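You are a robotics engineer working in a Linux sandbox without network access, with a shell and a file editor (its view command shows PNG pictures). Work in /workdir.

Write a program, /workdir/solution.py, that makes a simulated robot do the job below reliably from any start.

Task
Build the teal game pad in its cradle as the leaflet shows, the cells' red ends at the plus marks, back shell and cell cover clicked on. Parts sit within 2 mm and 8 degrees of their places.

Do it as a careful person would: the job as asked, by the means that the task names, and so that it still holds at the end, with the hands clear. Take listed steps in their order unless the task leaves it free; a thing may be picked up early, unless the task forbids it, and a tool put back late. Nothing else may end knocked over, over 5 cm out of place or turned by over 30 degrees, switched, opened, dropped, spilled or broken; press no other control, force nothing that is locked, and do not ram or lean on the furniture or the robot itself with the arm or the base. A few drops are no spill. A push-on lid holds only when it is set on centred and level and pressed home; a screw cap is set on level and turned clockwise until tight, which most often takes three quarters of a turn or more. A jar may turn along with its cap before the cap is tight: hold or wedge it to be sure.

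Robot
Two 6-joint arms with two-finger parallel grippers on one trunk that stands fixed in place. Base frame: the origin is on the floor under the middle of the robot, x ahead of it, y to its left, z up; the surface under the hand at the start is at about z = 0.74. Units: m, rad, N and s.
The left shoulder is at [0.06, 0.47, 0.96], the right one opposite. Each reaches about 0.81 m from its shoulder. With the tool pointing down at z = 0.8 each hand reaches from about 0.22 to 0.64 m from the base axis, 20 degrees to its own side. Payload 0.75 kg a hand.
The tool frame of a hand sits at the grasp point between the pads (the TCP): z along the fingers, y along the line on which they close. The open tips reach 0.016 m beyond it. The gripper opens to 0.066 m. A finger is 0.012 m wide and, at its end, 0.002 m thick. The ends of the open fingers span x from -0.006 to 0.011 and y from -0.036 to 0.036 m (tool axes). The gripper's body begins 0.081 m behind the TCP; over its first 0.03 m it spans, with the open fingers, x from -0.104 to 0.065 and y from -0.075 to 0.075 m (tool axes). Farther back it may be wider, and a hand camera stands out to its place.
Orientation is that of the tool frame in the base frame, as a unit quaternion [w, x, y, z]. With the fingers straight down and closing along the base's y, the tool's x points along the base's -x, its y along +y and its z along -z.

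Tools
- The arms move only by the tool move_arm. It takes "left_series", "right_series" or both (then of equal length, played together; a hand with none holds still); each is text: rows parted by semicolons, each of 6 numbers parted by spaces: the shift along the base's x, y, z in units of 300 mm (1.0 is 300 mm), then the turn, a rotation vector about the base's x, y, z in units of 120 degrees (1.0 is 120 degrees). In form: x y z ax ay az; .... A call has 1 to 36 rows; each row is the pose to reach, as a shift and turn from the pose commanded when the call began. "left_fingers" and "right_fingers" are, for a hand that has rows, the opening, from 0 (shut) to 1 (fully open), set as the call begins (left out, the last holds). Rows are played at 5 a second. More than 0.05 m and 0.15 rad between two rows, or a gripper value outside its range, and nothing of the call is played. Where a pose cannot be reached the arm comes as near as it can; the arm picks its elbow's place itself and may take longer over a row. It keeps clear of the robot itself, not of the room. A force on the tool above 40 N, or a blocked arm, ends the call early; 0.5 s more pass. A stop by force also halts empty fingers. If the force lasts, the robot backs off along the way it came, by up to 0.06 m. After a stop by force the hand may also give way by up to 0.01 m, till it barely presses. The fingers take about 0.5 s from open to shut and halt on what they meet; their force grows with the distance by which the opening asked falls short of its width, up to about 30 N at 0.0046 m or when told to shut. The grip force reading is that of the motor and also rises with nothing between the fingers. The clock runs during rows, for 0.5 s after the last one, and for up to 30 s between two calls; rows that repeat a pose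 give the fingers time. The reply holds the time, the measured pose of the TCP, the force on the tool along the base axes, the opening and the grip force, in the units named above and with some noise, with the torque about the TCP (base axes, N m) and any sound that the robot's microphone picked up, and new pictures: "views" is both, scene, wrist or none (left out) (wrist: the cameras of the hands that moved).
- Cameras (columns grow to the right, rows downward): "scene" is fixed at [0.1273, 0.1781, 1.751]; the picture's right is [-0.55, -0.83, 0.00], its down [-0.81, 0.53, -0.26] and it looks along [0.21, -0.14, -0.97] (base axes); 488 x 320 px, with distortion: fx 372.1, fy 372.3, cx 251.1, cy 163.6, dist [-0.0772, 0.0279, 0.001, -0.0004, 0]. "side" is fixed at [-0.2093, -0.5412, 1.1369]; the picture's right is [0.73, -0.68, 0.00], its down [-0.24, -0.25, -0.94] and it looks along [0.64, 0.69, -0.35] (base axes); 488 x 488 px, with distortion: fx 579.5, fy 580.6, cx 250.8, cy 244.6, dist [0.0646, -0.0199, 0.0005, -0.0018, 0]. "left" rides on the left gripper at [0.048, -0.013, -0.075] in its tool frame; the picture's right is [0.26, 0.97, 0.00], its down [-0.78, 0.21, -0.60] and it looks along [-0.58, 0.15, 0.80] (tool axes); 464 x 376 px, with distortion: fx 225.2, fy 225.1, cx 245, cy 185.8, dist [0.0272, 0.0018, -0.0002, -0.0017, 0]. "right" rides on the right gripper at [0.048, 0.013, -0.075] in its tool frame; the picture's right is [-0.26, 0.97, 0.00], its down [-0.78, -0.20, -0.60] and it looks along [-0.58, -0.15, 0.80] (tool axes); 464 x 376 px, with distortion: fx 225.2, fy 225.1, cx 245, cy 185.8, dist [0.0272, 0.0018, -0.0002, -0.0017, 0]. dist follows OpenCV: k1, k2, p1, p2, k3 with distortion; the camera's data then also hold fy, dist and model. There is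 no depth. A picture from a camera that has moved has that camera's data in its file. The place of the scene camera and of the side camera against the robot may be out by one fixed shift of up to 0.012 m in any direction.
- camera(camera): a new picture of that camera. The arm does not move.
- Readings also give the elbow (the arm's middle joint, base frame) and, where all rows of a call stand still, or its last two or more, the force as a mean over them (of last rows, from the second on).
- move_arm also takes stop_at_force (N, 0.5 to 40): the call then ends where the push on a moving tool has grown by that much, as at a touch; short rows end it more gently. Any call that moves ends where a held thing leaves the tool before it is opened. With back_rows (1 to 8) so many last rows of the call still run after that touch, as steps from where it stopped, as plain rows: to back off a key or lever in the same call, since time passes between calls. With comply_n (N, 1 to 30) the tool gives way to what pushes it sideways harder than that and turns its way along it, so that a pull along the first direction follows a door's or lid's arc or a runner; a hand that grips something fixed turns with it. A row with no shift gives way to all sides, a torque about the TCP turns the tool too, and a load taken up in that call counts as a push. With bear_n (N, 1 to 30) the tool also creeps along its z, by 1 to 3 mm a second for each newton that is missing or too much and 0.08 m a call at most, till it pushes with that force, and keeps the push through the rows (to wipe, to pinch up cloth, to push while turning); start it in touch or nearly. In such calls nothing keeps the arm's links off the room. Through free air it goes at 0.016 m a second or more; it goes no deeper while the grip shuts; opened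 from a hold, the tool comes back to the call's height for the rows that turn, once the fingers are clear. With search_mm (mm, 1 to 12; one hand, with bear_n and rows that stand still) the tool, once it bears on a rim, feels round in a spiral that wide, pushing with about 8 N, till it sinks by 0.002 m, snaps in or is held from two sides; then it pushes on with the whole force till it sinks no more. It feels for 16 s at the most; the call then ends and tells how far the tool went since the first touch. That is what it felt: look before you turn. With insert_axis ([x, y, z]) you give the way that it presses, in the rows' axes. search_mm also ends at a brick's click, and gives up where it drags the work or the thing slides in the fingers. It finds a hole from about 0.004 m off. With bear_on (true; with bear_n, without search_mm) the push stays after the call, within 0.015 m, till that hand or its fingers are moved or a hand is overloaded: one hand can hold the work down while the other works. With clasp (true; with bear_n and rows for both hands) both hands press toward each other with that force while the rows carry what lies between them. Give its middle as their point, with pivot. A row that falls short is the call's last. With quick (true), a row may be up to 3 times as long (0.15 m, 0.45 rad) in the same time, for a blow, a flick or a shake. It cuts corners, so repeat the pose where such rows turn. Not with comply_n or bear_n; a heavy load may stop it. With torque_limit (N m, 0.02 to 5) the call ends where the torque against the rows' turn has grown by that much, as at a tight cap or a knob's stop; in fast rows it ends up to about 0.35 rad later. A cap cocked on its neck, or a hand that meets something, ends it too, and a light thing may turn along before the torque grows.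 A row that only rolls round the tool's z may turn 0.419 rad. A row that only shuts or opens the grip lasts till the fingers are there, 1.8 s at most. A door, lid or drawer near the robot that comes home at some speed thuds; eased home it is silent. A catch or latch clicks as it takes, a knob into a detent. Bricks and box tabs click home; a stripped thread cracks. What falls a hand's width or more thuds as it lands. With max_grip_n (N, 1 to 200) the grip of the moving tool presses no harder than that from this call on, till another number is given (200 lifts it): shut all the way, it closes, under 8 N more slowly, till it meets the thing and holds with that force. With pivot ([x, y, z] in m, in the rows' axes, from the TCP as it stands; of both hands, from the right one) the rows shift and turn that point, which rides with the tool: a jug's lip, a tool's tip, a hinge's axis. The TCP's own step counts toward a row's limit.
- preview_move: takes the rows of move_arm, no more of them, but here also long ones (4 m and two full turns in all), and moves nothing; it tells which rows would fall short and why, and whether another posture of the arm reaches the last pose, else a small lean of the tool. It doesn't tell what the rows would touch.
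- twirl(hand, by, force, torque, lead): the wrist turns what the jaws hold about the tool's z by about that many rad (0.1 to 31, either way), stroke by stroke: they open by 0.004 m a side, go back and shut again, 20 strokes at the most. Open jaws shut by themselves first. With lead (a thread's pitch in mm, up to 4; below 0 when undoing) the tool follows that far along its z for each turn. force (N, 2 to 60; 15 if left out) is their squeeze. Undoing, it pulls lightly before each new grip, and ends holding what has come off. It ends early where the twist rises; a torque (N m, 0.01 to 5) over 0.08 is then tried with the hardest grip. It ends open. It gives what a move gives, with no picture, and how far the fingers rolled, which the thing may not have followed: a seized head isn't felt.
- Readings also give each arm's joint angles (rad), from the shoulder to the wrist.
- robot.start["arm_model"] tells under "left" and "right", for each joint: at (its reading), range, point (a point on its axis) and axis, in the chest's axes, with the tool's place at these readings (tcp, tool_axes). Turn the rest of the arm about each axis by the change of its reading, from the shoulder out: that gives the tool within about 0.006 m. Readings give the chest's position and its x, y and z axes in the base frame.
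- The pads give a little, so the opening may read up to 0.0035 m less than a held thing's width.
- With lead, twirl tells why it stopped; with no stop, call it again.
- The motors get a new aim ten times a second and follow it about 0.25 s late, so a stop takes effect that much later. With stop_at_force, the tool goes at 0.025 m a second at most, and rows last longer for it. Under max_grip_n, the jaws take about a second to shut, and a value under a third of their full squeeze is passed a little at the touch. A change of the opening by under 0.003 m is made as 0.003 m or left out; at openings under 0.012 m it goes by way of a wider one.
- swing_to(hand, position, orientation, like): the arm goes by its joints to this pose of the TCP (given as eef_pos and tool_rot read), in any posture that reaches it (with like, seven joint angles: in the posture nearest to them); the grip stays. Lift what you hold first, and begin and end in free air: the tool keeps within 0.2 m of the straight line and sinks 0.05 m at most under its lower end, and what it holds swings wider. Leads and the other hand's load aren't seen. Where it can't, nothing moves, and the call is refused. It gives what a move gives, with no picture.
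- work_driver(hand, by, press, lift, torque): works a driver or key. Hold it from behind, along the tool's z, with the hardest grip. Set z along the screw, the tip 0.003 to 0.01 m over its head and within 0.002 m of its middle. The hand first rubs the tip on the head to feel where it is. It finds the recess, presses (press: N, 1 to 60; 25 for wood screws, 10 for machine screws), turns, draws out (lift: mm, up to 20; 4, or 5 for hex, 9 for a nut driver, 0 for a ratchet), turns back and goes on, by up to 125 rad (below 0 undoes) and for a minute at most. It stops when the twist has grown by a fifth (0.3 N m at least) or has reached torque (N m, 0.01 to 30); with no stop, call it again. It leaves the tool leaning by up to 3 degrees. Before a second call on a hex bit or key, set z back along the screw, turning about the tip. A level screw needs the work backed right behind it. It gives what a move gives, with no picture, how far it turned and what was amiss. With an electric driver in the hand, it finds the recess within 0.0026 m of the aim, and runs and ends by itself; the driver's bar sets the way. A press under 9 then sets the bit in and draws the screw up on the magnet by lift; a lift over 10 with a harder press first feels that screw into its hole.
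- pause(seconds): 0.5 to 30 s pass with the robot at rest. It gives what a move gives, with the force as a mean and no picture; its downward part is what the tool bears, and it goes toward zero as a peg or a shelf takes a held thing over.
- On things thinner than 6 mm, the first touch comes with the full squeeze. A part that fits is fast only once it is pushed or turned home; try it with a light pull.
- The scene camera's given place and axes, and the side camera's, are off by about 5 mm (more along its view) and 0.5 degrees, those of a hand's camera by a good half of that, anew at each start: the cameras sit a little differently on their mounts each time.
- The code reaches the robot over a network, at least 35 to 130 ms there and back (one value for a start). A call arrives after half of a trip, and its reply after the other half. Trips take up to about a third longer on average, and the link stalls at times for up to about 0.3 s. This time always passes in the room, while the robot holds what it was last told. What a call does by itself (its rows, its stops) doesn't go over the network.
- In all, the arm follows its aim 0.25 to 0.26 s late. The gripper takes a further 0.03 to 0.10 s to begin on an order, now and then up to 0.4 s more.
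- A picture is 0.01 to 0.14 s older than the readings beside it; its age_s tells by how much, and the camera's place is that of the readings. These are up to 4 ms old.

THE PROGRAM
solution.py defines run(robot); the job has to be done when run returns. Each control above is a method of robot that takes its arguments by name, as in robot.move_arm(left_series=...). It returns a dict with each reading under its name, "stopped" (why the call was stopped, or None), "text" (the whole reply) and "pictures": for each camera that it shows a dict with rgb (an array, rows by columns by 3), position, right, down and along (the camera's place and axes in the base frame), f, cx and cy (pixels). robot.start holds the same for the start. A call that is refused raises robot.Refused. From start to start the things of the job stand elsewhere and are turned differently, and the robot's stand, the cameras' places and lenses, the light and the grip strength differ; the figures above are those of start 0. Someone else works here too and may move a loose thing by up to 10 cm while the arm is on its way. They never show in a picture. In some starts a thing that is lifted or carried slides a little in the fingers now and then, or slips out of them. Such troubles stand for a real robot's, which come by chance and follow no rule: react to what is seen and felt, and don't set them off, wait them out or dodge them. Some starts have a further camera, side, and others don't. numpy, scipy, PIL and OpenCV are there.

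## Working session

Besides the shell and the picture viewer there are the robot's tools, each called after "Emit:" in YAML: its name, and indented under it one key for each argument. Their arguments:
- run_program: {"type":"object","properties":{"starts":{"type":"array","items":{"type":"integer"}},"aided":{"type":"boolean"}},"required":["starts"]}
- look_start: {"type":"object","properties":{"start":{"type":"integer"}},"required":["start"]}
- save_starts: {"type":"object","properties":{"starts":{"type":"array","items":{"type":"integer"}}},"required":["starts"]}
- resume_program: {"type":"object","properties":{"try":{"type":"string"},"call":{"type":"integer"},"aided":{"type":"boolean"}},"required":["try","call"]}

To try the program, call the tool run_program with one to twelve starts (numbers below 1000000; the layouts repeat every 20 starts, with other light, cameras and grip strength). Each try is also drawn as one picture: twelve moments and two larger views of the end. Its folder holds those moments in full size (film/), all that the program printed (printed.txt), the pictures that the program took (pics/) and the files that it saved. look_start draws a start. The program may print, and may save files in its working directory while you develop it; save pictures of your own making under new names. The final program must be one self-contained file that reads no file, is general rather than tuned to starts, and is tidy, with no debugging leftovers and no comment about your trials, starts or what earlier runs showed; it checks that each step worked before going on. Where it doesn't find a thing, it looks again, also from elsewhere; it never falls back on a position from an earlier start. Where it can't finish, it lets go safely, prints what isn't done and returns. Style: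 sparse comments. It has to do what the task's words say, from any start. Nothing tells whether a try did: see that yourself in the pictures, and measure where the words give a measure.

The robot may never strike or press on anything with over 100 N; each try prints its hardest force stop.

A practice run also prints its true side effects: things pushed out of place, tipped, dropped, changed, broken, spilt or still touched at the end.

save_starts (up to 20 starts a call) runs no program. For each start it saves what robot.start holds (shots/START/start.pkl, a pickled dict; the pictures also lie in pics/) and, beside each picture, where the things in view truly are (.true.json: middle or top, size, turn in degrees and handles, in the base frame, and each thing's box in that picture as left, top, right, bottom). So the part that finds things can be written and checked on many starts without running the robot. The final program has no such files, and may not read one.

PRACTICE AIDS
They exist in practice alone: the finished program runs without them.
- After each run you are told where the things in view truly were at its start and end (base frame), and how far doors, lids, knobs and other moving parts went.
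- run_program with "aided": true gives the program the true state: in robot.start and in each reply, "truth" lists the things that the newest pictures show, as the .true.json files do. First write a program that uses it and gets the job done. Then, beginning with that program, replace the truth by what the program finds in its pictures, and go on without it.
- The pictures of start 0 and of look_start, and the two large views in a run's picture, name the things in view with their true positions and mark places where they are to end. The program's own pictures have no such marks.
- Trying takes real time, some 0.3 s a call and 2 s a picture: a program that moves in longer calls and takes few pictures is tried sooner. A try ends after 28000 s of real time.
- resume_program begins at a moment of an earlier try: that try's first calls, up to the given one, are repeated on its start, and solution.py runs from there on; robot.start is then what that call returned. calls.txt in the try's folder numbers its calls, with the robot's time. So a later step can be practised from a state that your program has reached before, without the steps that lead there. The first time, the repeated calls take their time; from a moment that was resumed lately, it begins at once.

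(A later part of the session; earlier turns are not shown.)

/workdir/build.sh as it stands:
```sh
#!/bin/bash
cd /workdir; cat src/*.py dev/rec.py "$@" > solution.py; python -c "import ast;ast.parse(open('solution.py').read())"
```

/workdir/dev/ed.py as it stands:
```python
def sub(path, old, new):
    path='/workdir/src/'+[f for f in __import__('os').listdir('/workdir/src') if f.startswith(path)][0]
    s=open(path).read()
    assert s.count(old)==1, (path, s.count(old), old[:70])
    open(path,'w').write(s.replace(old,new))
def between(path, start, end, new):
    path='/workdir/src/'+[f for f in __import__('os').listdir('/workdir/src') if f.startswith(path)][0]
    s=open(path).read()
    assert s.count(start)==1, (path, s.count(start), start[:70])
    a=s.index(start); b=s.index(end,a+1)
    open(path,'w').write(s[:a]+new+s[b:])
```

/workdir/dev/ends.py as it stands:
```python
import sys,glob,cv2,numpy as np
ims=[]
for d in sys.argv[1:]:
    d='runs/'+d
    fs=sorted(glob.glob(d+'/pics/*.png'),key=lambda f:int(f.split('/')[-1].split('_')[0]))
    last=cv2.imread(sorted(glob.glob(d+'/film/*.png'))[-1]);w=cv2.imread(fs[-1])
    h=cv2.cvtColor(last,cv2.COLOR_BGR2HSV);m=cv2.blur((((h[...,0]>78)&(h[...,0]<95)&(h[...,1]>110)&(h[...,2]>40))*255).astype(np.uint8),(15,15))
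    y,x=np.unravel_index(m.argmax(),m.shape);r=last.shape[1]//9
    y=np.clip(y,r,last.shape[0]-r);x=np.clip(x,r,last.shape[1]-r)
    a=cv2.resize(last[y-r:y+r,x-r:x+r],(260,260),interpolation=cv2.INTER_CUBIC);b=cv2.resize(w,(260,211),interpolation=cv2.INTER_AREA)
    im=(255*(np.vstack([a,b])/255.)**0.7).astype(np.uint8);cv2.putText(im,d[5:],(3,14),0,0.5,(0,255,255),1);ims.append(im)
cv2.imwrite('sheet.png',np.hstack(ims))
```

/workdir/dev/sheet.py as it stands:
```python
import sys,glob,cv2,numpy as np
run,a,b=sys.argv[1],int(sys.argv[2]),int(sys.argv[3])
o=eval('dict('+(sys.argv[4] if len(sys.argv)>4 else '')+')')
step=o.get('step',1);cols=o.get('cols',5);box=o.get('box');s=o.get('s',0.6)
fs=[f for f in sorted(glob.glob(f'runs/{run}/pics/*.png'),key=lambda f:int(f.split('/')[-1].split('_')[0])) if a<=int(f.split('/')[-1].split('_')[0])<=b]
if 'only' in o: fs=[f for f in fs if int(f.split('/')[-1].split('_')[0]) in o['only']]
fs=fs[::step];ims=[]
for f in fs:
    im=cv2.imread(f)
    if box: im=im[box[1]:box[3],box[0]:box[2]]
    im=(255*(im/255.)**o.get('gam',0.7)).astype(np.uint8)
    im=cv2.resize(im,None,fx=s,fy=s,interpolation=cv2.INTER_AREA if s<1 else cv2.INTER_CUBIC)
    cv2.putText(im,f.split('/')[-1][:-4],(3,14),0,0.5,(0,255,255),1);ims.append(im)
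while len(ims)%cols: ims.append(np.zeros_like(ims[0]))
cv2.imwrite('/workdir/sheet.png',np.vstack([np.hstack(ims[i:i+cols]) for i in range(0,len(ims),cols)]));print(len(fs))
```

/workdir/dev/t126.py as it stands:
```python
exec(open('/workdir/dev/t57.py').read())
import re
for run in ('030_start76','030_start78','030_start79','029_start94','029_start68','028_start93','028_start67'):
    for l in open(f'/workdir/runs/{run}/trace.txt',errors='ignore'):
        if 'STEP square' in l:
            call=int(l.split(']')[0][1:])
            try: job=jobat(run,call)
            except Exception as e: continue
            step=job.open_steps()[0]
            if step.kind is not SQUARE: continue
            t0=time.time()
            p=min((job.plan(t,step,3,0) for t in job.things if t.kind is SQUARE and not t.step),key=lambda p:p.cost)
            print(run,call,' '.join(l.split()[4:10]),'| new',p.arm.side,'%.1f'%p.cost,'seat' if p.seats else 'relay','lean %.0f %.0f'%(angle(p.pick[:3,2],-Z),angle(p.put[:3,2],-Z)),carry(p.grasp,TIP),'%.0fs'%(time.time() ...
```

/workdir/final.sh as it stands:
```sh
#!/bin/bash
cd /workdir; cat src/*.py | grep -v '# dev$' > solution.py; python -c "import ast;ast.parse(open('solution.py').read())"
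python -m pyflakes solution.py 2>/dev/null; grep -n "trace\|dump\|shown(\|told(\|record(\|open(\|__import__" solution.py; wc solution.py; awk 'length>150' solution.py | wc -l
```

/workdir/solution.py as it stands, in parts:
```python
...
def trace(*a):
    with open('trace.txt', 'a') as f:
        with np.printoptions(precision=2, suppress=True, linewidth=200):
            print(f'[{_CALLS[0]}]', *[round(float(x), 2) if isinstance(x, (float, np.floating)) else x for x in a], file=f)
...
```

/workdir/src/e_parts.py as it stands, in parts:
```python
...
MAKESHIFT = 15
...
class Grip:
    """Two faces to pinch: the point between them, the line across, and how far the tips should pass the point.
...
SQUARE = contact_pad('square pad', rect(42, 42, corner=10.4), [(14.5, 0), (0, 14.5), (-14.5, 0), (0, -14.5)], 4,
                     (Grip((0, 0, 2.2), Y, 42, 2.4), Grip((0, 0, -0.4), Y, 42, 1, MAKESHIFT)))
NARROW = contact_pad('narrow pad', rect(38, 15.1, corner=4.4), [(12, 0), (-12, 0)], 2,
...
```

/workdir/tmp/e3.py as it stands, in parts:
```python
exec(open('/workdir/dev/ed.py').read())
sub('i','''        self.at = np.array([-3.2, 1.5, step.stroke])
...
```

```bash
cd /workdir && cat dev/t57.py; grep -n "STEP square\|STEP narrow\|STEP cover" runs/043_start7*/trace.txt | cut -c1-200
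```

```text
exec(open('/workdir/dev/logs.py').read())
import time
K={k.name:k for k in [*KEYS.values(),MENU,CROSS,MOTOR,SHOULDER,SQUARE,NARROW,BOARD,CELL,BACK,COVER,FRONT,CRADLE]}
def state(run,c):
    A=arms_of(run);arms=list(A.values())
    fs=sorted(glob.glob(f'/workdir/runs/{run}/states/*.pkl'),key=lambda f:abs(int(f.split('/')[-1][:-4])-c))
    st=pickle.load(open(fs[0],'rb'))
    return arms,[Thing(K[n],T,None if s is None else STEPS[s],*L) for n,T,s,*L in st['things']]
_r=open('/workdir/dev/rec.py').read();exec(_r[_r.index('KINDS ='):_r.index('def restore')])
def jobat(run,c):
    job=Job.__new__(Job);job.flaws=[];job.arms=list(arms_of(run).values())
    load_state(job,pickle.load(open(sorted(glob.glob(f'/workdir/runs/{run}/states/*.pkl'),key=lambda f:abs(int(f.split('/')[-1][:-4])-c))[0],'rb')))
    return job
runs/043_start710/trace.txt:550:[447] STEP square pad left 12.92 relay lean 41.49 72.0 [579.67 317.16 756.2 ] width 42 True at [-0.07  0.    2.53]
runs/043_start710/trace.txt:561:[465] STEP square pad left 9.11 seat lean 6.27 6.0 [582.79 250.92 755.22] width 42 True at [-0.08  0.    0.3 ]
runs/043_start710/trace.txt:590:[482] STEP square pad left 13.21 relay lean 41.5 72.0 [496.2  279.29 741.94] width 42 True at [ 0.07  0.   -0.33]
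runs/043_start710/trace.txt:601:[500] STEP square pad left 29.19 seat lean 30.07 30.0 [494.25 281.52 742.43] width 42 True at [-0.05  0.    2.51]
runs/043_start710/trace.txt:633:[520] STEP narrow pad left 12.74 relay lean 42.11 66.0 [584.67 199.39 756.14] width 38.0 True at [0.   0.2  1.98]
runs/043_start710/trace.txt:648:[540] STEP narrow pad left 32.47 relay lean 20.88 66.0 [485.55 265.44 741.45] width 38.0 True at [ 0.   -0.18  2.44]
runs/043_start710/trace.txt:668:[563] STEP narrow pad left 8.16 seat lean 12.18 12.0 [485.47 264.72 741.66] width 15.1 True at [-0.06  0.    1.91]
runs/043_start710/trace.txt:884:[716] STEP cover left 11.11 relay lean 41.37 72.0 [420.64 262.28 744.59] width 49 True at [-10.2    0.     6.78]
runs/043_start710/trace.txt:895:[735] STEP cover left 3.43 seat lean 24.7 24.0 [435.16 197.02 743.57] width 49 True at [-0.85  0.    5.08]
runs/043_start710/trace.txt:961:[794] STEP cover left 3.92 seat lean 24.35 24.18 [525.64  45.51 793.29] width 49 True at [-0.85  0.    5.08]
runs/043_start710/trace.txt:976:[812] STEP cover left 3.41 seat lean 24.0 24.18 [383.81 148.75 744.65] width 49 True at [0.85 0.   5.08]
runs/043_start717/trace.txt:606:[600] STEP square pad left 7.05 seat lean 1.16 0.19 [445.39 283.37 756.79] width 42 True at [0.  0.  0.3]
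runs/043_start717/trace.txt:636:[617] STEP square pad left 11.11 relay lean 41.89 72.0 [438.8  349.29 756.52] width 42 True at [-0.07  0.    2.53]
runs/043_start717/trace.txt:647:[636] STEP square pad left 12.14 relay lean 35.83 72.0 [369.67 295.28 742.88] width 42 True at [ 0.06  0.   -0.32]
runs/043_start717/trace.txt:658:[654] STEP square pad left 8.11 seat lean 0.25 0.0 [369.07 298.19 742.47] width 42 True at [0.   0.   1.02]
runs/043_start717/trace.txt:685:[670] STEP narrow pad left 12.84 relay lean 41.68 66.0 [449.76 231.64 756.48] width 38.0 True at [0.   0.2  1.98]
runs/043_start717/trace.txt:695:[686] STEP narrow pad left 21.21 relay lean 21.22 66.0 [378.05 259.75 742.69] width 38.0 True at [ 0.   -0.18  2.44]
runs/043_start717/trace.txt:710:[705] STEP narrow pad left 2.58 seat lean 0.48 0.0 [375.98 259.81 741.86] width 15.1 True at [0. 0. 1.]
runs/043_start717/trace.txt:972:[884] STEP cover left 4.77 seat lean 23.99 24.0 [544.21  43.95 744.74] width 49 False at [-0.85  0.    5.08]
runs/043_start717/trace.txt:980:[916] STEP cover left 11.8 relay lean 36.56 72.0 [299.08 237.36 743.04] width 49 True at [-10.18   0.     6.76]
runs/043_start717/trace.txt:991:[934] STEP cover left 0.22 seat lean 5.73 6.0 [344.65 303.83 743.38] width 49 True at [-0.31  0.    4.02]
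runs/043_start717/trace.txt:1064:[1001] STEP cover left 0.37 seat lean 6.16 6.11 [437.49  85.7  793.22] width 49 True at [0.31 0.   4.02]
runs/043_start717/trace.txt:1108:[1035] STEP cover left 1.06 seat lean 0.03 0.13 [435.61  88.03 790.58] width 49 True at [0.  0.  4.9]
runs/043_start717/trace.txt:1174:[1091] STEP cover left 0.34 seat lean 2.02 0.17 [437.01  83.31 793.15] width 49 True at [0. 0. 4.]
runs/043_start717/trace.txt:1255:[1163] STEP cover left 0.32 seat lean 6.42 6.17 [438.06  86.83 793.05] width 49 True at [-0.31  0.    4.02]
runs/043_start718/trace.txt:489:[382] STEP square pad left 10.29 relay lean 41.82 72.0 [499.36 194.61 754.97] width 42 True at [-0.07  0.    2.53]
runs/043_start718/trace.txt:501:[401] STEP square pad left 8.8 seat lean 5.67 6.08 [500.25 260.87 755.53] width 42 True at [0.08 0.   0.3 ]
runs/043_start718/trace.txt:547:[433] STEP square pad right 13.97 seat lean 6.0 6.08 [327.32  75.11 741.95] width 42 True at [-0.03  0.    0.78]
runs/043_start718/trace.txt:554:[448] STEP square pad right 14.62 seat lean 6.04 6.0 [388.73   7.47 741.76] width 42 True at [-0.01  0.    1.02]
runs/043_start718/trace.txt:668:[505] STEP square pad right 12.54 seat lean 6.0 6.0 [ 350.42 -151.08  741.95] width 42 True at [0.03 0.   0.78]
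runs/043_start718/trace.txt:761:[549] STEP square pad right 15.07 seat lean 19.27 6.0 [479.64 -42.37 771.33] width 42 True at [0.08 0.   0.3 ]
runs/043_start718/trace.txt:799:[572] STEP narrow pad left 13.01 relay lean 41.89 66.0 [497.83 142.87 755.7 ] width 38.0 True at [0.   0.2  1.98]
runs/043_start718/trace.txt:814:[592] STEP narrow pad left inf relay lean 165.57 60.0 [318.53 161.57 741.04] width 15.1 True at [ 0.   0.  -0.8]
runs/043_start718/trace.txt:818:[595] STEP narrow pad left 32.14 relay lean 31.53 72.0 [318.55 161.43 740.16] width 15.1 True at [ 0.05  0.   -0.31]
runs/043_start718/trace.txt:844:[625] STEP narrow pad left 34.9 relay lean 2.6 6.0 [308.77 153.88 739.4 ] width 38.0 True at [ 0.   -0.03  1.9 ]
runs/043_start718/trace.txt:852:[637] STEP narrow pad left 6.92 seat lean 18.0 18.0 [316.07 150.38 741.95] width 15.1 True at [-0.09  0.    1.91]
runs/043_start718/trace.txt:951:[685] STEP narrow pad left 5.07 seat lean 23.86 24.0 [471.04  -0.59 767.75] width 15.1 True at [-1.22  0.   -0.54]
runs/043_start718/trace.txt:1176:[856] STEP cover left 11.34 relay lean 36.44 72.0 [323.94 237.06 744.61] width 49 True at [-10.18   0.     6.76]
runs/043_start718/trace.txt:1187:[875] STEP cover left 3.75 seat lean 18.31 18.0 [354.07 130.59 742.14] width 49 True at [-0.65  0.    5.  ]
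runs/043_start718/trace.txt:1234:[915] STEP cover left 3.54 seat lean 24.39 24.09 [479.82  -1.5  792.94] width 49 True at [-0.85  0.    5.08]
```

```bash
cd /workdir && cat > /tmp/e2.py <<'EOF'
exec(open('dev/ed.py').read())
sub('e', "(Grip((0, 0, 2.2), Y, 42, 2.4), Grip((0, 0, -0.4), Y, 42, 1, MAKESHIFT)))",
    "(Grip((0, 0, 2.2), Y, 42, 2.4), Grip((0, 0, 2.6), Y, 42, 1, 12), Grip((0, 0, -0.4), Y, 42, 1, MAKESHIFT)))")
EOF
python /tmp/e2.py && ./build.sh && sed -e "s/for run in (.*):/for run in ('043_start710','043_start717','043_start718','030_start76','029_start94','028_start93'):/" dev/t126.py > dev/t127.py && timeout 560 python dev/t127.py
```

```text
043_start710 447 left 12.92 relay lean 41.49 72.0 | new left 6.7 seat lean 6 6 [-0.03  0.    1.96] 1s
043_start710 465 left 9.11 seat lean 6.27 6.0 | new left 6.8 seat lean 6 6 [-0.03  0.    1.96] 1s
043_start710 482 left 13.21 relay lean 41.5 72.0 | new left 13.2 relay lean 41 72 [ 0.07  0.   -0.33] 1s
043_start710 500 left 29.19 seat lean 30.07 30.0 | new left 23.3 seat lean 24 24 [-0.1   0.    1.98] 0s
043_start717 600 left 7.05 seat lean 1.16 0.19 | new left 4.1 seat lean 1 0 [0.   0.   1.96] 0s
043_start717 617 left 11.11 relay lean 41.89 72.0 | new left 4.6 seat lean 0 0 [0.   0.   1.96] 0s
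043_start717 636 left 12.14 relay lean 35.83 72.0 | new left 12.1 relay lean 36 72 [ 0.06  0.   -0.32] 1s
043_start717 654 left 8.11 seat lean 0.25 0.0 | new left 4.8 seat lean 0 0 [0.   0.   1.96] 0s
043_start718 382 left 10.29 relay lean 41.82 72.0 | new left 6.6 seat lean 6 6 [-0.03  0.    1.96] 8s
043_start718 401 left 8.8 seat lean 5.67 6.08 | new left 6.6 seat lean 6 6 [-0.03  0.    1.96] 8s
043_start718 433 right 13.97 seat lean 6.0 6.08 | new right 8.1 seat lean 6 6 [-0.03  0.    1.96] 0s
043_start718 448 right 14.62 seat lean 6.04 6.0 | new right 7.6 seat lean 6 6 [-0.03  0.    1.96] 0s
043_start718 505 right 12.54 seat lean 6.0 6.0 | new right 8.6 seat lean 5 6 [-0.03  0.    1.96] 0s
043_start718 549 right 15.07 seat lean 19.27 6.0 | new right 10.8 seat lean 19 6 [-0.03  0.    1.96] 0s
030_start76 425 left 4.07 seat lean 0.11 0.18 | new left 4.0 seat lean 0 0 [0.   0.   1.96] 0s
030_start76 442 left 12.08 seat lean 18.0 18.07 | new left 12.1 seat lean 18 18 [-0.07  0.    1.97] 0s
029_start94 515 left 10.22 seat lean 12.44 12.17 | new left 10.1 seat lean 12 12 [-0.05  0.    1.97] 0s
029_start94 542 left 33.82 seat lean 29.93 29.96 | new left 33.8 seat lean 30 30 [-0.12  0.    1.99] 3s
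029_start94 567 right 32.89 seat lean 28.21 29.93 | new right 32.7 seat lean 28 30 [-0.12  0.    1.99] 0s
028_start93 495 left 9.35 seat lean 11.91 12.19 | new left 9.0 seat lean 6 6 [-0.03  0.    1.96] 0s
028_start93 517 left 29.13 seat lean 29.52 29.95 | new left 29.1 seat lean 30 30 [-0.12  0.    1.99] 0s
```

```bash
cd /workdir && ./final.sh && python -m pyflakes solution.py 2>/dev/null; grep -c "dev\|trace(" solution.py; wc -l solution.py; cp solution.py solution_044.py; rm -rf src_044; cp -r src src_044
```

```text
130:        self._trace()
154:    def _trace(self):
  2284  14574 116227 solution.py
0
3
2284 solution.py
```

```bash
cd /workdir && grep -n "dev\|trace(" solution.py; cat final.sh
```

```text
130:        self._trace()
154:    def _trace(self):
628:    """An information matrix from standard deviations in mm and degrees."""
#!/bin/bash
cd /workdir; cat src/*.py | grep -v '# dev$' > solution.py; python -c "import ast;ast.parse(open('solution.py').read())"
python -m pyflakes solution.py 2>/dev/null; grep -n "trace\|dump\|shown(\|told(\|record(\|open(\|__import__" solution.py; wc solution.py; awk 'length>150' solution.py | wc -l
```

Emit:
run_program:
  starts: [603,604,605,606,607,608]

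```text
start 603: the program ran to its end; ended at 1567 s after 568 calls; force stops 0; side effects: none; picture: runs/044_start603/film.png
truly, at the start (base frame, m): orange round key middle [0.307, -0.041, 0.747], turned 54.0 degrees; purple round key middle [0.563, -0.391, 0.747], turned -120.0 degrees; white round key middle [0.441, -0.432, 0.747], turned 93.0 degrees; pink round key middle [0.335, -0.422, 0.747], turned 143.0 degrees; cross key middle [0.634, -0.31, 0.749], turned 19.0 degrees; menu key middle [0.368, -0.15, 0.747], turned 139.0 degrees; menu key middle [0.497, -0.224, 0.747], turned 158.0 degrees; shoulder key middle [0.295, -0.31, 0.747], turned -25.0 degrees; rumble motor middle [0.468, -0.293, 0.752], turned -35.0 degrees; shoulder key middle [0.56, -0.22, 0.747], turned -50.0 degrees; rumble motor middle [0.402, -0.314, 0.752], turned -65.0 degrees; square contact pad middle [0.475, 0.206, 0.756], turned -77.0 degrees; square contact pad middle [0.49, 0.142, 0.756], turned -77.0 degrees; narrow contact pad middle [0.502, 0.092, 0.756], turned 13.0 degrees; circuit board middle [0.571, 0.25, 0.757], turned -113.0 degrees; pad cell middle [0.358, 0.039, 0.747], turned 22.0 degrees
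truly, at the end (base frame, m): orange round key middle [0.489, -0.012, 0.756], turned 146.0 degrees; purple round key middle [0.475, -0.027, 0.756], turned -120.0 degrees; white round key middle [0.46, -0.012, 0.756], turned -87.0 degrees; pink round key middle [0.474, 0.003, 0.756], turned 81.0 degrees; cross key middle [0.474, -0.099, 0.758], turned 90.0 degrees; menu key middle [0.465, -0.043, 0.757], turned 89.0 degrees; menu key middle [0.465, -0.067, 0.757], turned -91.0 degrees; shoulder key middle [0.506, -0.01, 0.764], turned -90.0 degrees; rumble motor middle [0.474, -0.13, 0.767], turned -124.0 degrees; shoulder key middle [0.506, -0.101, 0.764], turned -90.0 degrees; rumble motor middle [0.475, 0.02, 0.767], turned -139.0 degrees; square contact pad middle [0.475, -0.099, 0.766], turned 1.0 degrees; square contact pad middle [0.474, -0.012, 0.766], turned 180.0 degrees; narrow contact pad middle [0.464, -0.055, 0.766], turned -90.0 degrees; circuit board middle [0.474, -0.055, 0.774], turned -90.0 degrees; pad cell middle [0.462, -0.055, 0.778], turned -90.0 degrees
square pad: the right arm stopped: stopped in row 36 (right hand): the held thing left the tool; the commanded pose is now the measured one
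The game pad is built.

start 604: the program ran to its end; ended at 2145 s after 758 calls; force stops 0; side effects: none; picture: runs/044_start604/film.png
truly, at the start (base frame, m): orange round key middle [0.564, -0.164, 0.747], turned -51.0 degrees; purple round key middle [0.559, -0.271, 0.747], turned 171.0 degrees; white round key middle [0.629, -0.143, 0.747], turned 128.0 degrees; pink round key middle [0.321, 0.006, 0.747], turned 43.0 degrees; cross key middle [0.465, -0.325, 0.749], turned 62.0 degrees; menu key middle [0.422, -0.245, 0.747], turned -81.0 degrees; menu key middle [0.343, -0.051, 0.747], turned 160.0 degrees; shoulder key middle [0.556, -0.32, 0.747], turned -122.0 degrees; rumble motor middle [0.304, 0.116, 0.752], turned 63.0 degrees; shoulder key middle [0.333, -0.381, 0.747], turned -12.0 degrees; rumble motor middle [0.409, -0.194, 0.752], turned -79.0 degrees; square contact pad middle [0.52, 0.253, 0.756], turned -85.0 degrees; square contact pad middle [0.526, 0.188, 0.756], turned -85.0 degrees; narrow contact pad middle [0.53, 0.136, 0.756], turned 5.0 degrees; circuit board middle [0.639, 0.218, 0.754], turned 43.0 degrees; pad cell middle [0.369, 0.14, 0.747], turned -103.0 degrees
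truly, at the end (base frame, m): orange round key middle [0.49, 0.037, 0.756], turned -8.0 degrees; purple round key middle [0.475, 0.023, 0.756], turned 141.0 degrees; white round key middle [0.461, 0.037, 0.756], turned 151.0 degrees; pink round key middle [0.476, 0.052, 0.756], turned -40.0 degrees; cross key middle [0.475, -0.048, 0.758], turned -90.0 degrees; menu key middle [0.465, -0.018, 0.757], turned 90.0 degrees; menu key middle [0.466, 0.006, 0.757], turned 90.0 degrees; shoulder key middle [0.507, 0.041, 0.764], turned -90.0 degrees; rumble motor middle [0.476, 0.069, 0.767], turned -58.0 degrees; shoulder key middle [0.507, -0.052, 0.764], turned -90.0 degrees; rumble motor middle [0.475, -0.08, 0.768], turned 85.0 degrees; square contact pad middle [0.475, -0.049, 0.766], turned 90.0 degrees; square contact pad middle [0.475, 0.037, 0.766], turned -90.0 degrees; narrow contact pad middle [0.466, -0.005, 0.766], turned -91.0 degrees; circuit board middle [0.475, -0.005, 0.774], turned -90.0 degrees; pad cell middle [0.463, -0.005, 0.778], turned -91.0 degrees
shoulder key: the shoulder key does not go in
square pad: the orange key is not in its seat
The game pad is built.

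start 605: the program ran to its end; ended at 1785 s after 624 calls; force stops 0; side effects: none; picture: runs/044_start605/film.png
truly, at the start (base frame, m): orange round key middle [0.307, -0.152, 0.747], turned -14.0 degrees; purple round key middle [0.486, -0.255, 0.747], turned -166.0 degrees; white round key middle [0.664, -0.296, 0.747], turned 3.0 degrees; pink round key middle [0.324, -0.111, 0.747], turned -174.0 degrees; cross key middle [0.434, -0.17, 0.749], turned 52.0 degrees; menu key middle [0.554, -0.228, 0.747], turned 119.0 degrees; menu key middle [0.595, -0.317, 0.747], turned 95.0 degrees; shoulder key middle [0.38, -0.32, 0.747], turned 44.0 degrees; rumble motor middle [0.514, -0.173, 0.752], turned 10.0 degrees; shoulder key middle [0.428, -0.259, 0.747], turned -74.0 degrees; rumble motor middle [0.36, -0.083, 0.752], turned -32.0 degrees; square contact pad middle [0.468, 0.272, 0.756], turned -88.0 degrees; square contact pad middle [0.47, 0.206, 0.756], turned -88.0 degrees; narrow contact pad middle [0.472, 0.154, 0.756], turned 2.0 degrees; circuit board middle [0.371, 0.26, 0.757], turned -49.0 degrees; pad cell middle [0.342, 0.107, 0.747], turned 60.0 degrees
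truly, at the end (base frame, m): orange round key middle [0.489, 0.037, 0.756], turned 104.0 degrees; purple round key middle [0.475, 0.023, 0.756], turned 148.0 degrees; white round key middle [0.461, 0.037, 0.756], turned 153.0 degrees; pink round key middle [0.475, 0.052, 0.756], turned 143.0 degrees; cross key middle [0.475, -0.049, 0.758], turned -90.0 degrees; menu key middle [0.465, -0.018, 0.757], turned -90.0 degrees; menu key middle [0.465, 0.006, 0.757], turned 91.0 degrees; shoulder key middle [0.507, -0.052, 0.764], turned -90.0 degrees; rumble motor middle [0.475, -0.08, 0.767], turned -80.0 degrees; shoulder key middle [0.507, 0.04, 0.764], turned -90.0 degrees; rumble motor middle [0.475, 0.069, 0.767], turned -32.0 degrees; square contact pad middle [0.475, -0.049, 0.766], turned -180.0 degrees; square contact pad middle [0.475, 0.037, 0.766], turned -92.0 degrees; narrow contact pad middle [0.465, -0.006, 0.766], turned -90.0 degrees; circuit board middle [0.475, -0.005, 0.774], turned -90.0 degrees; pad cell middle [0.48, -0.005, 0.779], turned -91.0 degrees
The game pad is built.

start 606: the program ran to its end; ended at 1615 s after 543 calls; force stops 0; side effects: none; picture: runs/044_start606/film.png
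truly, at the start (base frame, m): orange round key middle [0.422, -0.152, 0.747], turned 145.0 degrees; purple round key middle [0.45, 0.078, 0.747], turned -12.0 degrees; white round key middle [0.372, -0.145, 0.747], turned -45.0 degrees; pink round key middle [0.2, 0.021, 0.747], turned 91.0 degrees; cross key middle [0.41, -0.201, 0.749], turned -11.0 degrees; menu key middle [0.226, -0.242, 0.747], turned -143.0 degrees; menu key middle [0.228, -0.325, 0.747], turned -57.0 degrees; shoulder key middle [0.283, -0.037, 0.747], turned -165.0 degrees; rumble motor middle [0.261, -0.221, 0.752], turned 52.0 degrees; shoulder key middle [0.299, -0.285, 0.747], turned -89.0 degrees; rumble motor middle [0.314, -0.181, 0.752], turned -169.0 degrees; square contact pad middle [0.363, 0.267, 0.756], turned -90.0 degrees; square contact pad middle [0.363, 0.201, 0.756], turned -90.0 degrees; narrow contact pad middle [0.363, 0.149, 0.756], turned 0.0 degrees; circuit board middle [0.468, 0.166, 0.757], turned 83.0 degrees; pad cell middle [0.229, 0.068, 0.747], turned -56.0 degrees
truly, at the end (base frame, m): orange round key middle [0.389, 0.038, 0.756], turned 40.0 degrees; purple round key middle [0.374, 0.023, 0.756], turned 48.0 degrees; white round key middle [0.36, 0.038, 0.756], turned 150.0 degrees; pink round key middle [0.375, 0.052, 0.756], turned 1.0 degrees; cross key middle [0.374, -0.048, 0.758], turned -90.0 degrees; menu key middle [0.365, 0.007, 0.757], turned 90.0 degrees; menu key middle [0.365, -0.017, 0.757], turned 90.0 degrees; shoulder key middle [0.406, 0.041, 0.764], turned -90.0 degrees; rumble motor middle [0.374, -0.08, 0.767], turned -35.0 degrees; shoulder key middle [0.406, -0.051, 0.764], turned -90.0 degrees; rumble motor middle [0.375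, 0.069, 0.767], turned 117.0 degrees; square contact pad middle [0.374, -0.048, 0.766], turned 0.0 degrees; square contact pad middle [0.374, 0.038, 0.766], turned 179.0 degrees; narrow contact pad middle [0.365, -0.005, 0.766], turned 91.0 degrees; circuit board middle [0.374, -0.006, 0.774], turned -89.0 degrees; pad cell middle [0.362, -0.006, 0.779], turned -90.0 degrees
back shell: the right arm stopped: stopped in row 1 (right hand): the held thing left the tool; the commanded pose is now the measured one
back shell: the right arm stopped: stopped in row 11 (right hand): the held thing left the tool; the commanded pose is now the measured one
back shell: the back shell cannot be reached
back shell: the back shell cannot be reached
back shell: the back shell cannot be reached
back shell: the back shell cannot be reached
back shell: the back shell cannot be reached
back shell: the back shell cannot be reached
back shell: the back shell cannot be reached
back shell: the back shell cannot be reached
back shell: the back shell cannot be reached
back shell: the back shell cannot be reached
Not done: back shell, cover

start 607: the program ran to its end; ended at 2002 s after 701 calls; force stops 0; side effects: none; picture: runs/044_start607/film.png
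truly, at the start (base frame, m): orange round key middle [0.425, -0.178, 0.747], turned 124.0 degrees; purple round key middle [0.388, -0.12, 0.747], turned 11.0 degrees; white round key middle [0.497, -0.165, 0.747], turned -46.0 degrees; pink round key middle [0.3, 0.173, 0.747], turned -2.0 degrees; cross key middle [0.569, -0.207, 0.749], turned 102.0 degrees; menu key middle [0.338, -0.063, 0.747], turned 116.0 degrees; menu key middle [0.503, -0.22, 0.747], turned 148.0 degrees; shoulder key middle [0.465, -0.266, 0.747], turned 88.0 degrees; rumble motor middle [0.274, 0.041, 0.752], turned -6.0 degrees; shoulder key middle [0.315, -0.365, 0.747], turned -139.0 degrees; rumble motor middle [0.33, -0.305, 0.752], turned -114.0 degrees; square contact pad middle [0.48, 0.257, 0.756], turned -102.0 degrees; square contact pad middle [0.467, 0.192, 0.756], turned -102.0 degrees; narrow contact pad middle [0.456, 0.141, 0.756], turned -12.0 degrees; circuit board middle [0.358, 0.111, 0.756], turned 71.0 degrees; pad cell middle [0.36, 0.078, 0.747], turned 163.0 degrees
truly, at the end (base frame, m): orange round key middle [0.49, 0.037, 0.756], turned -13.0 degrees; purple round key middle [0.475, 0.023, 0.756], turned 125.0 degrees; white round key middle [0.461, 0.037, 0.756], turned 3.0 degrees; pink round key middle [0.475, 0.052, 0.756], turned 124.0 degrees; cross key middle [0.475, -0.049, 0.758], turned 180.0 degrees; menu key middle [0.465, 0.006, 0.757], turned 90.0 degrees; menu key middle [0.465, -0.018, 0.757], turned 90.0 degrees; shoulder key middle [0.507, 0.04, 0.764], turned -90.0 degrees; rumble motor middle [0.475, 0.069, 0.767], turned 171.0 degrees; shoulder key middle [0.507, -0.052, 0.764], turned -90.0 degrees; rumble motor middle [0.475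, -0.08, 0.767], turned 37.0 degrees; square contact pad middle [0.475, 0.037, 0.766], turned 89.0 degrees; square contact pad middle [0.475, -0.049, 0.766], turned 179.0 degrees; narrow contact pad middle [0.465, -0.006, 0.766], turned -90.0 degrees; circuit board middle [0.475, -0.006, 0.774], turned -90.0 degrees; pad cell middle [0.463, -0.006, 0.778], turned -91.0 degrees
back shell: the grip on the back shell failed
back shell: the left arm stopped: out of reach
back shell: the grip on the back shell failed
back shell: the right arm stopped: stopped in row 7 (right hand): the held thing left the tool; the commanded pose is now the measured one
The game pad is built.

start 608: the program ran to its end; ended at 1672 s after 603 calls; force stops 0; side effects: none; picture: runs/044_start608/film.png
truly, at the start (base frame, m): orange round key middle [0.396, -0.388, 0.747], turned 86.0 degrees; purple round key middle [0.486, -0.298, 0.747], turned 156.0 degrees; white round key middle [0.345, -0.244, 0.747], turned -99.0 degrees; pink round key middle [0.382, -0.192, 0.747], turned -147.0 degrees; cross key middle [0.692, -0.251, 0.749], turned -116.0 degrees; menu key middle [0.49, -0.177, 0.747], turned 172.0 degrees; menu key middle [0.42, -0.237, 0.747], turned -9.0 degrees; shoulder key middle [0.549, -0.195, 0.747], turned 45.0 degrees; rumble motor middle [0.289, -0.185, 0.752], turned 114.0 degrees; shoulder key middle [0.308, -0.092, 0.747], turned 21.0 degrees; rumble motor middle [0.431, -0.195, 0.752], turned 60.0 degrees; square contact pad middle [0.397, 0.225, 0.756], turned -91.0 degrees; square contact pad middle [0.396, 0.159, 0.756], turned -91.0 degrees; narrow contact pad middle [0.394, 0.107, 0.756], turned -1.0 degrees; circuit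 board middle [0.295, 0.076, 0.754], turned 118.0 degrees; pad cell middle [0.334, 0.012, 0.747], turned 93.0 degrees
truly, at the end (base frame, m): orange round key middle [0.44, -0.011, 0.756], turned -11.0 degrees; purple round key middle [0.425, -0.026, 0.756], turned 81.0 degrees; white round key middle [0.411, -0.012, 0.756], turned -27.0 degrees; pink round key middle [0.425, 0.003, 0.756], turned 127.0 degrees; cross key middle [0.426, -0.098, 0.758], turned 0.0 degrees; menu key middle [0.416, -0.067, 0.757], turned 90.0 degrees; menu key middle [0.416, -0.042, 0.757], turned 90.0 degrees; shoulder key middle [0.457, -0.1, 0.764], turned -90.0 degrees; rumble motor middle [0.426, -0.129, 0.767], turned 9.0 degrees; shoulder key middle [0.457, -0.009, 0.764], turned -90.0 degrees; rumble motor middle [0.425, 0.02, 0.767], turned 14.0 degrees; square contact pad middle [0.425, -0.011, 0.766], turned 0.0 degrees; square contact pad middle [0.426, -0.098, 0.766], turned 89.0 degrees; narrow contact pad middle [0.416, -0.054, 0.766], turned -90.0 degrees; circuit board middle [0.426, -0.055, 0.774], turned -90.0 degrees; pad cell middle [0.431, -0.055, 0.779], turned -89.0 degrees
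back shell: the right arm stopped: stopped in row 9 (right hand): the held thing left the tool; the commanded pose is now the measured one
The game pad is built.
```

```bash
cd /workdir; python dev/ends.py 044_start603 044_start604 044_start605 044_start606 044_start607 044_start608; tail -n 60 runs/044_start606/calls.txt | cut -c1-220
```

```text
484 1292.9 s move_arm
485 1295.5 s move_arm
486 1296.5 s move_arm
487 1298.4 s move_arm
488 1301.0 s move_arm
489 1303.0 s move_arm
490 1304.5 s move_arm
491 1308.0 s move_arm
492 1309.8 s move_arm
493 1310.7 s move_arm
494 1312.5 s move_arm
495 1314.7 s move_arm
496 1318.8 s move_arm
497 1319.7 s swing_to
498 1323.0 s move_arm
499 1328.1 s move_arm
500 1333.0 s move_arm
501 1337.6 s move_arm
502 1339.8 s move_arm
503 1341.7 s move_arm
504 1349.7 s move_arm
505 1352.9 s move_arm
506 1355.6 s move_arm
507 1357.4 s move_arm
508 1359.8 s move_arm
509 1364.8 s move_arm
510 1368.3 s move_arm
511 1370.7 s move_arm
512 1388.9 s move_arm
513 1391.9 s move_arm
514 1394.3 s move_arm
515 1412.3 s move_arm
516 1415.8 s move_arm
517 1419.0 s move_arm
518 1436.2 s move_arm
519 1439.8 s move_arm
520 1442.2 s move_arm
521 1457.0 s move_arm
522 1459.9 s move_arm
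523 1462.5 s move_arm
524 1478.8 s move_arm
525 1482.4 s move_arm
526 1485.6 s move_arm
527 1503.2 s move_arm
528 1506.8 s move_arm
529 1509.5 s move_arm
530 1529.0 s move_arm
531 1531.8 s move_arm
532 1534.2 s move_arm
533 1551.7 s move_arm
534 1555.3 s move_arm
535 1558.0 s move_arm
536 1575.8 s move_arm
537 1578.7 s move_arm
538 1582.5 s move_arm
539 1600.5 s move_arm
540 1603.3 s move_arm
541 1606.3 s move_arm
542 1613.0 s move_arm
543 1614.4 s move_arm
```

View /workdir/sheet.png

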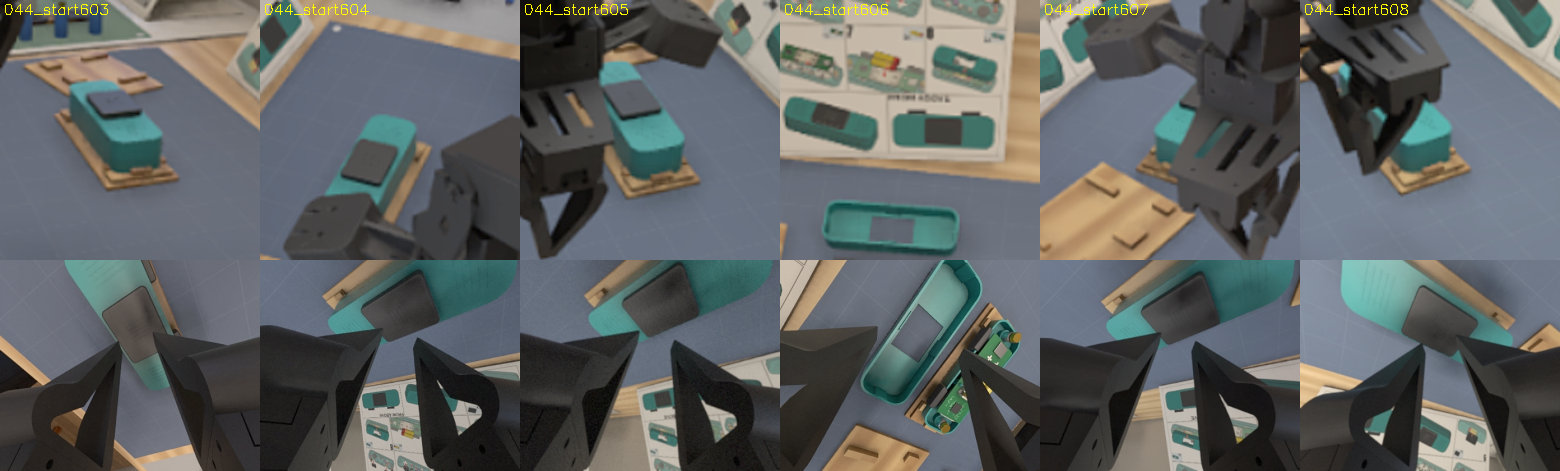

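```bash
cd /workdir && for r in 606 607 608; do echo == $r; grep -n -i "stopped\|left the" runs/044_start$r/calls.txt | head; ls runs/044_start$r; done; head -3 runs/044_start606/calls.txt; ls runs/044_start606/pics | tail -130 | grep png | tr '\n' ' '; cat dev/off.py
```

```text
== 606
calls.txt
film
film.png
pics
printed.txt
solution.py
== 607
calls.txt
film
film.png
pics
printed.txt
solution.py
== 608
calls.txt
film
film.png
pics
printed.txt
solution.py
1 2.1 s swing_to
2 3.6 s swing_to
3 5.2 s move_arm
515_right.png 517_left.png 519_right.png 520_right.png 521_right.png 522_right.png 524_right.png 525_right.png 530_right.png 533_right.png 534_right.png 535_right.png 536_right.png 537_right.png 538_right.png 539_right.png 540_right.png 541_right.png 542_right.png 543_right.png 545_right.png 546_right.png 550_right.png 553_right.png 554_right.png 555_right.png 557_right.png 558_right.png 559_right.png 562_left.png 563_left.png 564_left.png 565_left.png 566_left.png 567_left.png 568_left.png 569_left.png 570_left.png 571_left.png 573_left.png 574_left.png 575_left.png 576_left.png 577_left.png 578_left.png 579_left.png 580_left.png 581_left.png 582_left.png 583_left.png 584_left.png 586_left.png 587_left.png 588_left.png 589_left.png 590_left.png 591_left.png 592_left.png 593_left.png 594_left.png 595_left.png 596_left.png 598_left.png 599_left.png 600_left.png exec(open('/workdir/dev/eng.py').read())
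import os
def dump(**k): pass
def told(p): pass
def shotfiles(run):
    return sorted([f for f in glob.glob(f'/workdir/runs/{run}/pics/*.png') if f.endswith(('left.png','right.png'))],key=lambda f:int(os.path.basename(f).split('_')[0]))
def number(f): return int(os.path.basename(f).split('_')[0])
def shot(f):
    c=json.load(open(f[:-3]+'json'));c['rgb']=cv2.imread(f)[:,:,::-1].copy();return c
def blank(gap=0.066):
    r={'stopped':None,'clock':0}
    for s in ('left','right'): r.update({s+'_finger_gap':gap,s+'_force':[0,0,0],s+'_joint angles':[0.5,0.2,0,1.5,0,1.4,0.5]})
    return r
class Fake:
    Refused=ValueError
    def __init__(s,run): s.files=[f for f in shotfiles(run) if number(f)>0]; s.start=blank()
    def swing_to(s,**k): return blank()
    def move_arm(s,views='none',**k): return blank()
def offline(run):
    cache=f'/workdir/tmp/{run}.pkl'
    robot=Fake(run);job=Job(robot)
    def view_from(arm,T):
        f=robot.files.pop(0);side=f.split('_')[-1][:-4];arm=job.arms[side=='right'];job.busy=arm
        r=blank();r['pictures']={side:shot(f)};return arm.note(r)
    job.view_from=view_from
    src=open('/workdir/dev/rec.py').read()
    g=globals();exec(src[src.index('KINDS ='):src.index('def restore')],g)
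    if os.path.exists(cache): load_state(job,pickle.load(open(cache,'rb')));return job
    job.survey();g['_CALLS']=[0];os.chdir('/workdir/tmp');checkpoint(job);os.rename('states/0.pkl',cache);os.chdir('/workdir');print('next',robot.files[0])
    return job
def view(job,run,n,gap=66):
    f,=[f for f in shotfiles(run) if number(f)==n];side=f.split('_')[-1][:-4];arm=job.arms[side=='right']
    r=blank(gap/1000);r['pictures']={side:shot(f)};job.busy=arm;return arm.note(r)
```

```bash
cd /workdir && python dev/sheet.py 044_start606 505 566 "cols=6,s=0.65"
```

```text
41
```

View /workdir/sheet.png

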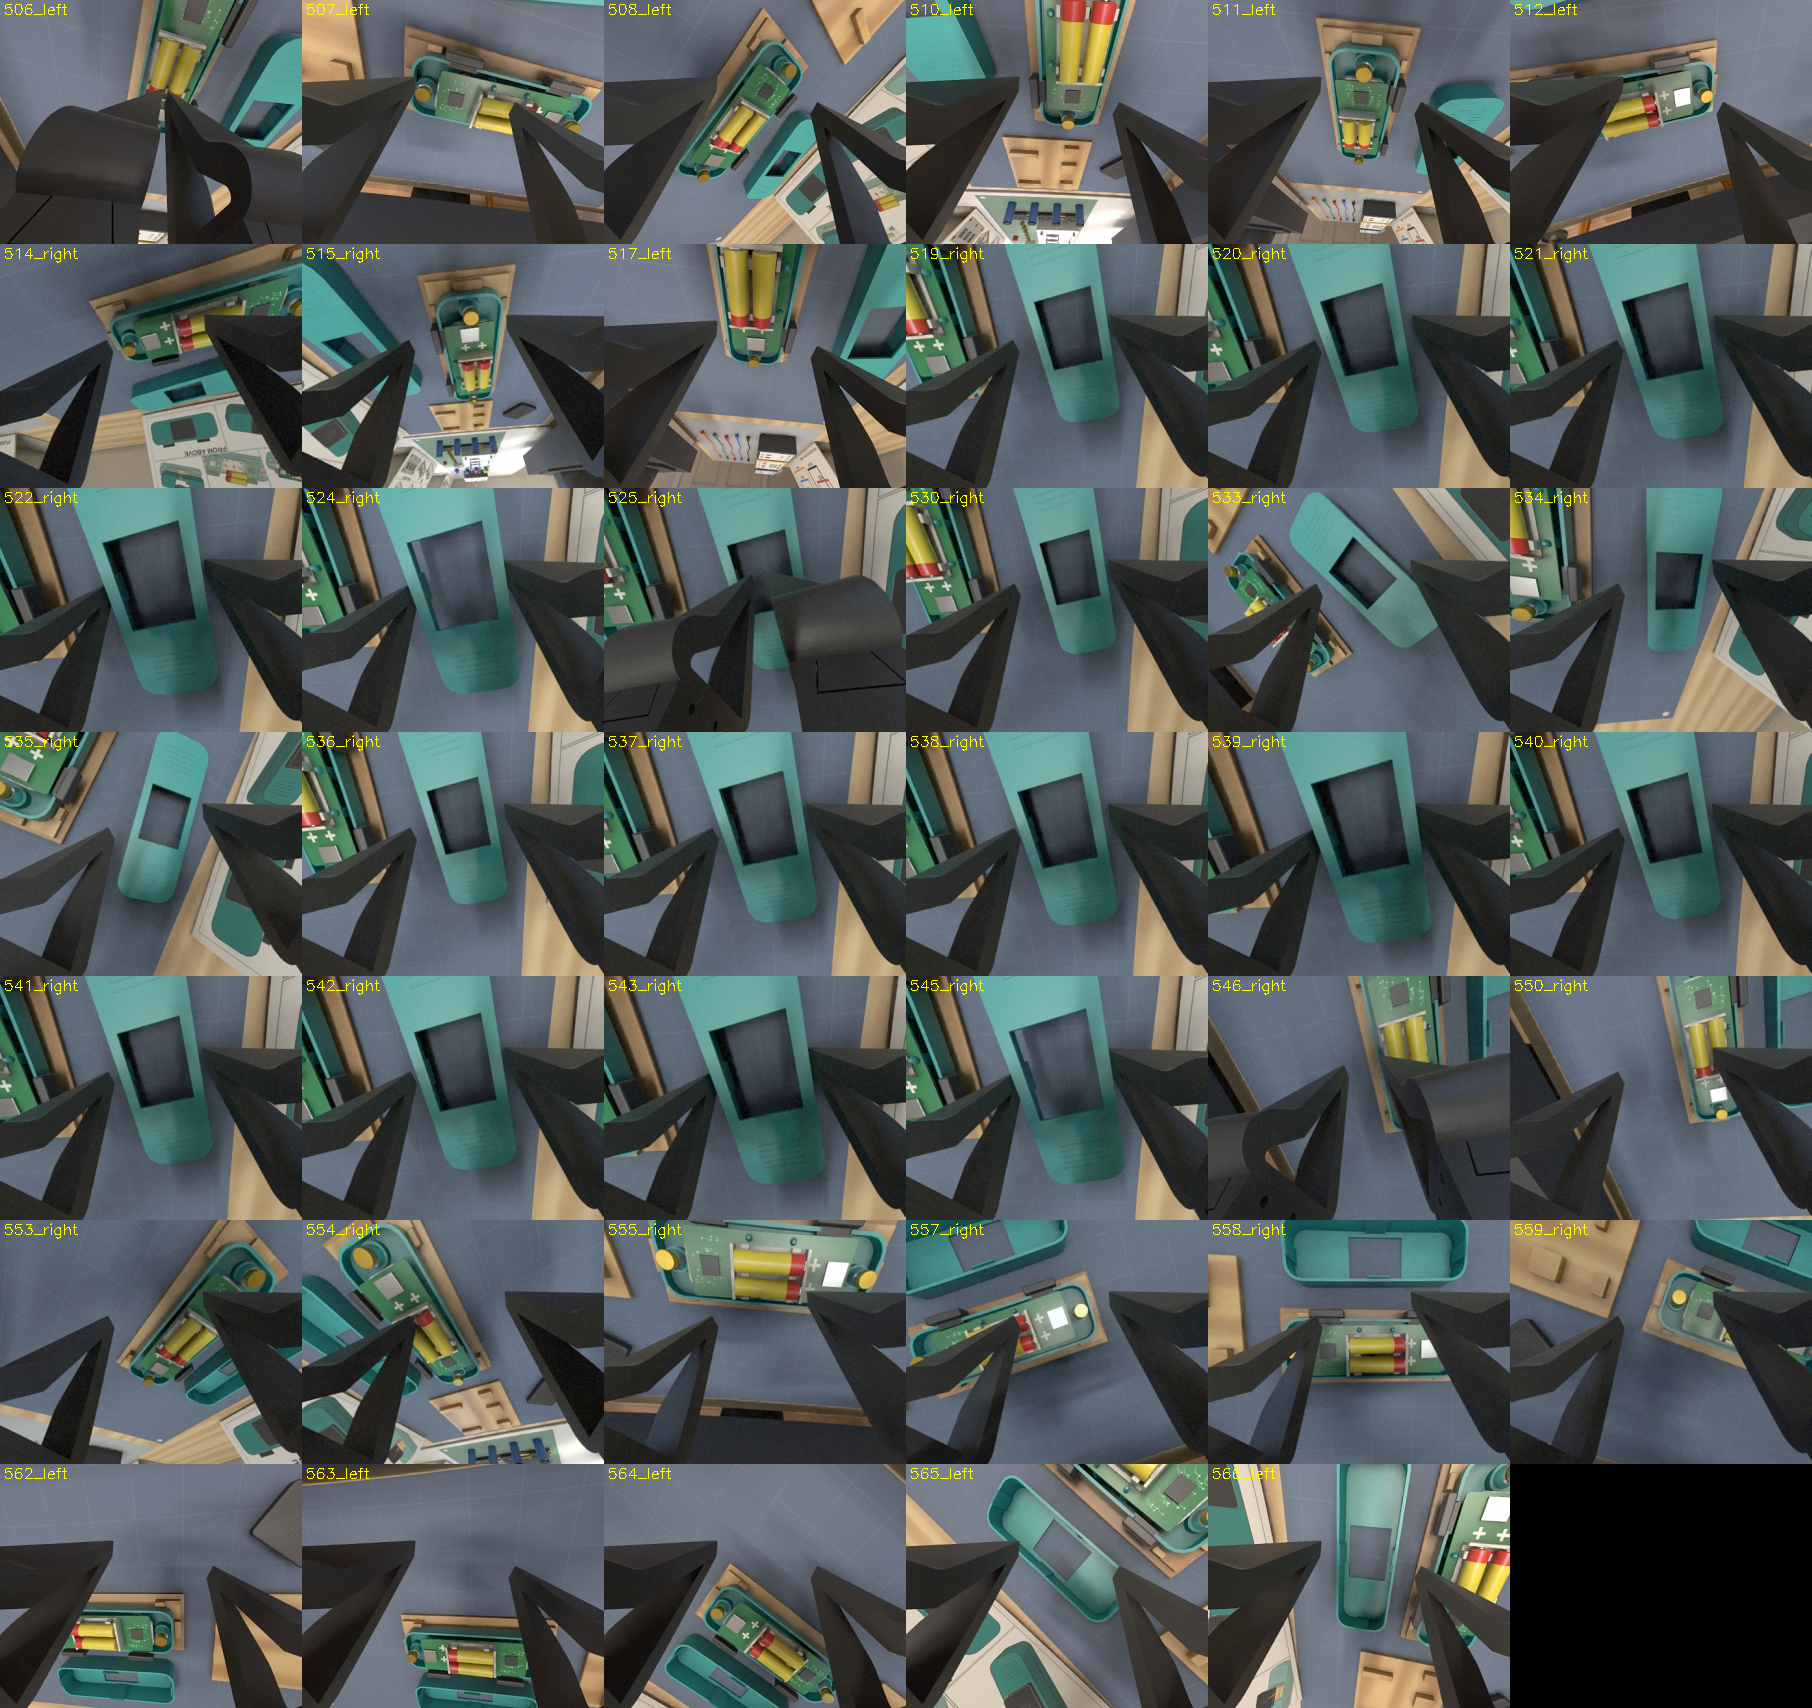

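```bash
cd /workdir && python dev/sheet.py 044_start606 505 566 "cols=3,s=2.0,box=(110,20,400,300),only=(521,522,524,542,543,545),gam=0.6"; cat dev/spot.py | head -30
```

```text
6
import sys,glob,json,cv2,numpy as np
run=sys.argv[1];c=np.array(eval(sys.argv[2]),float);a,b=int(sys.argv[3]),int(sys.argv[4]);r=int(sys.argv[5]) if len(sys.argv)>5 else 45
ims=[]
for f in sorted(glob.glob(f'runs/{run}/pics/*.json'),key=lambda f:int(f.split('/')[-1].split('_')[0])):
    n=int(f.split('/')[-1].split('_')[0])
    if not a<=n<=b: continue
    d=json.load(open(f));w=c-np.array(d['position'])*1000;z=w@d['along']
    u,v=int(d['cx']+d['f']*(w@d['right'])/z),int(d['cy']+d['f']*(w@d['down'])/z)
    if z>20 and r<u<464-r and r<v<376-r and z<200:
        im=cv2.imread(f[:-4]+'png')[v-r:v+r,u-r:u+r];im=cv2.resize((255*(im/255.)**.7).astype(np.uint8),(190,190),interpolation=cv2.INTER_CUBIC)
        cv2.putText(im,str(n),(3,14),0,0.5,(0,255,255),1);ims.append(im)
ims=ims[:40];cols=8
while len(ims)%cols: ims.append(np.zeros_like(ims[0]))
cv2.imwrite('sheet.png',np.vstack([np.hstack(ims[i:i+cols]) for i in range(0,len(ims),cols)]));print(len(ims))
```

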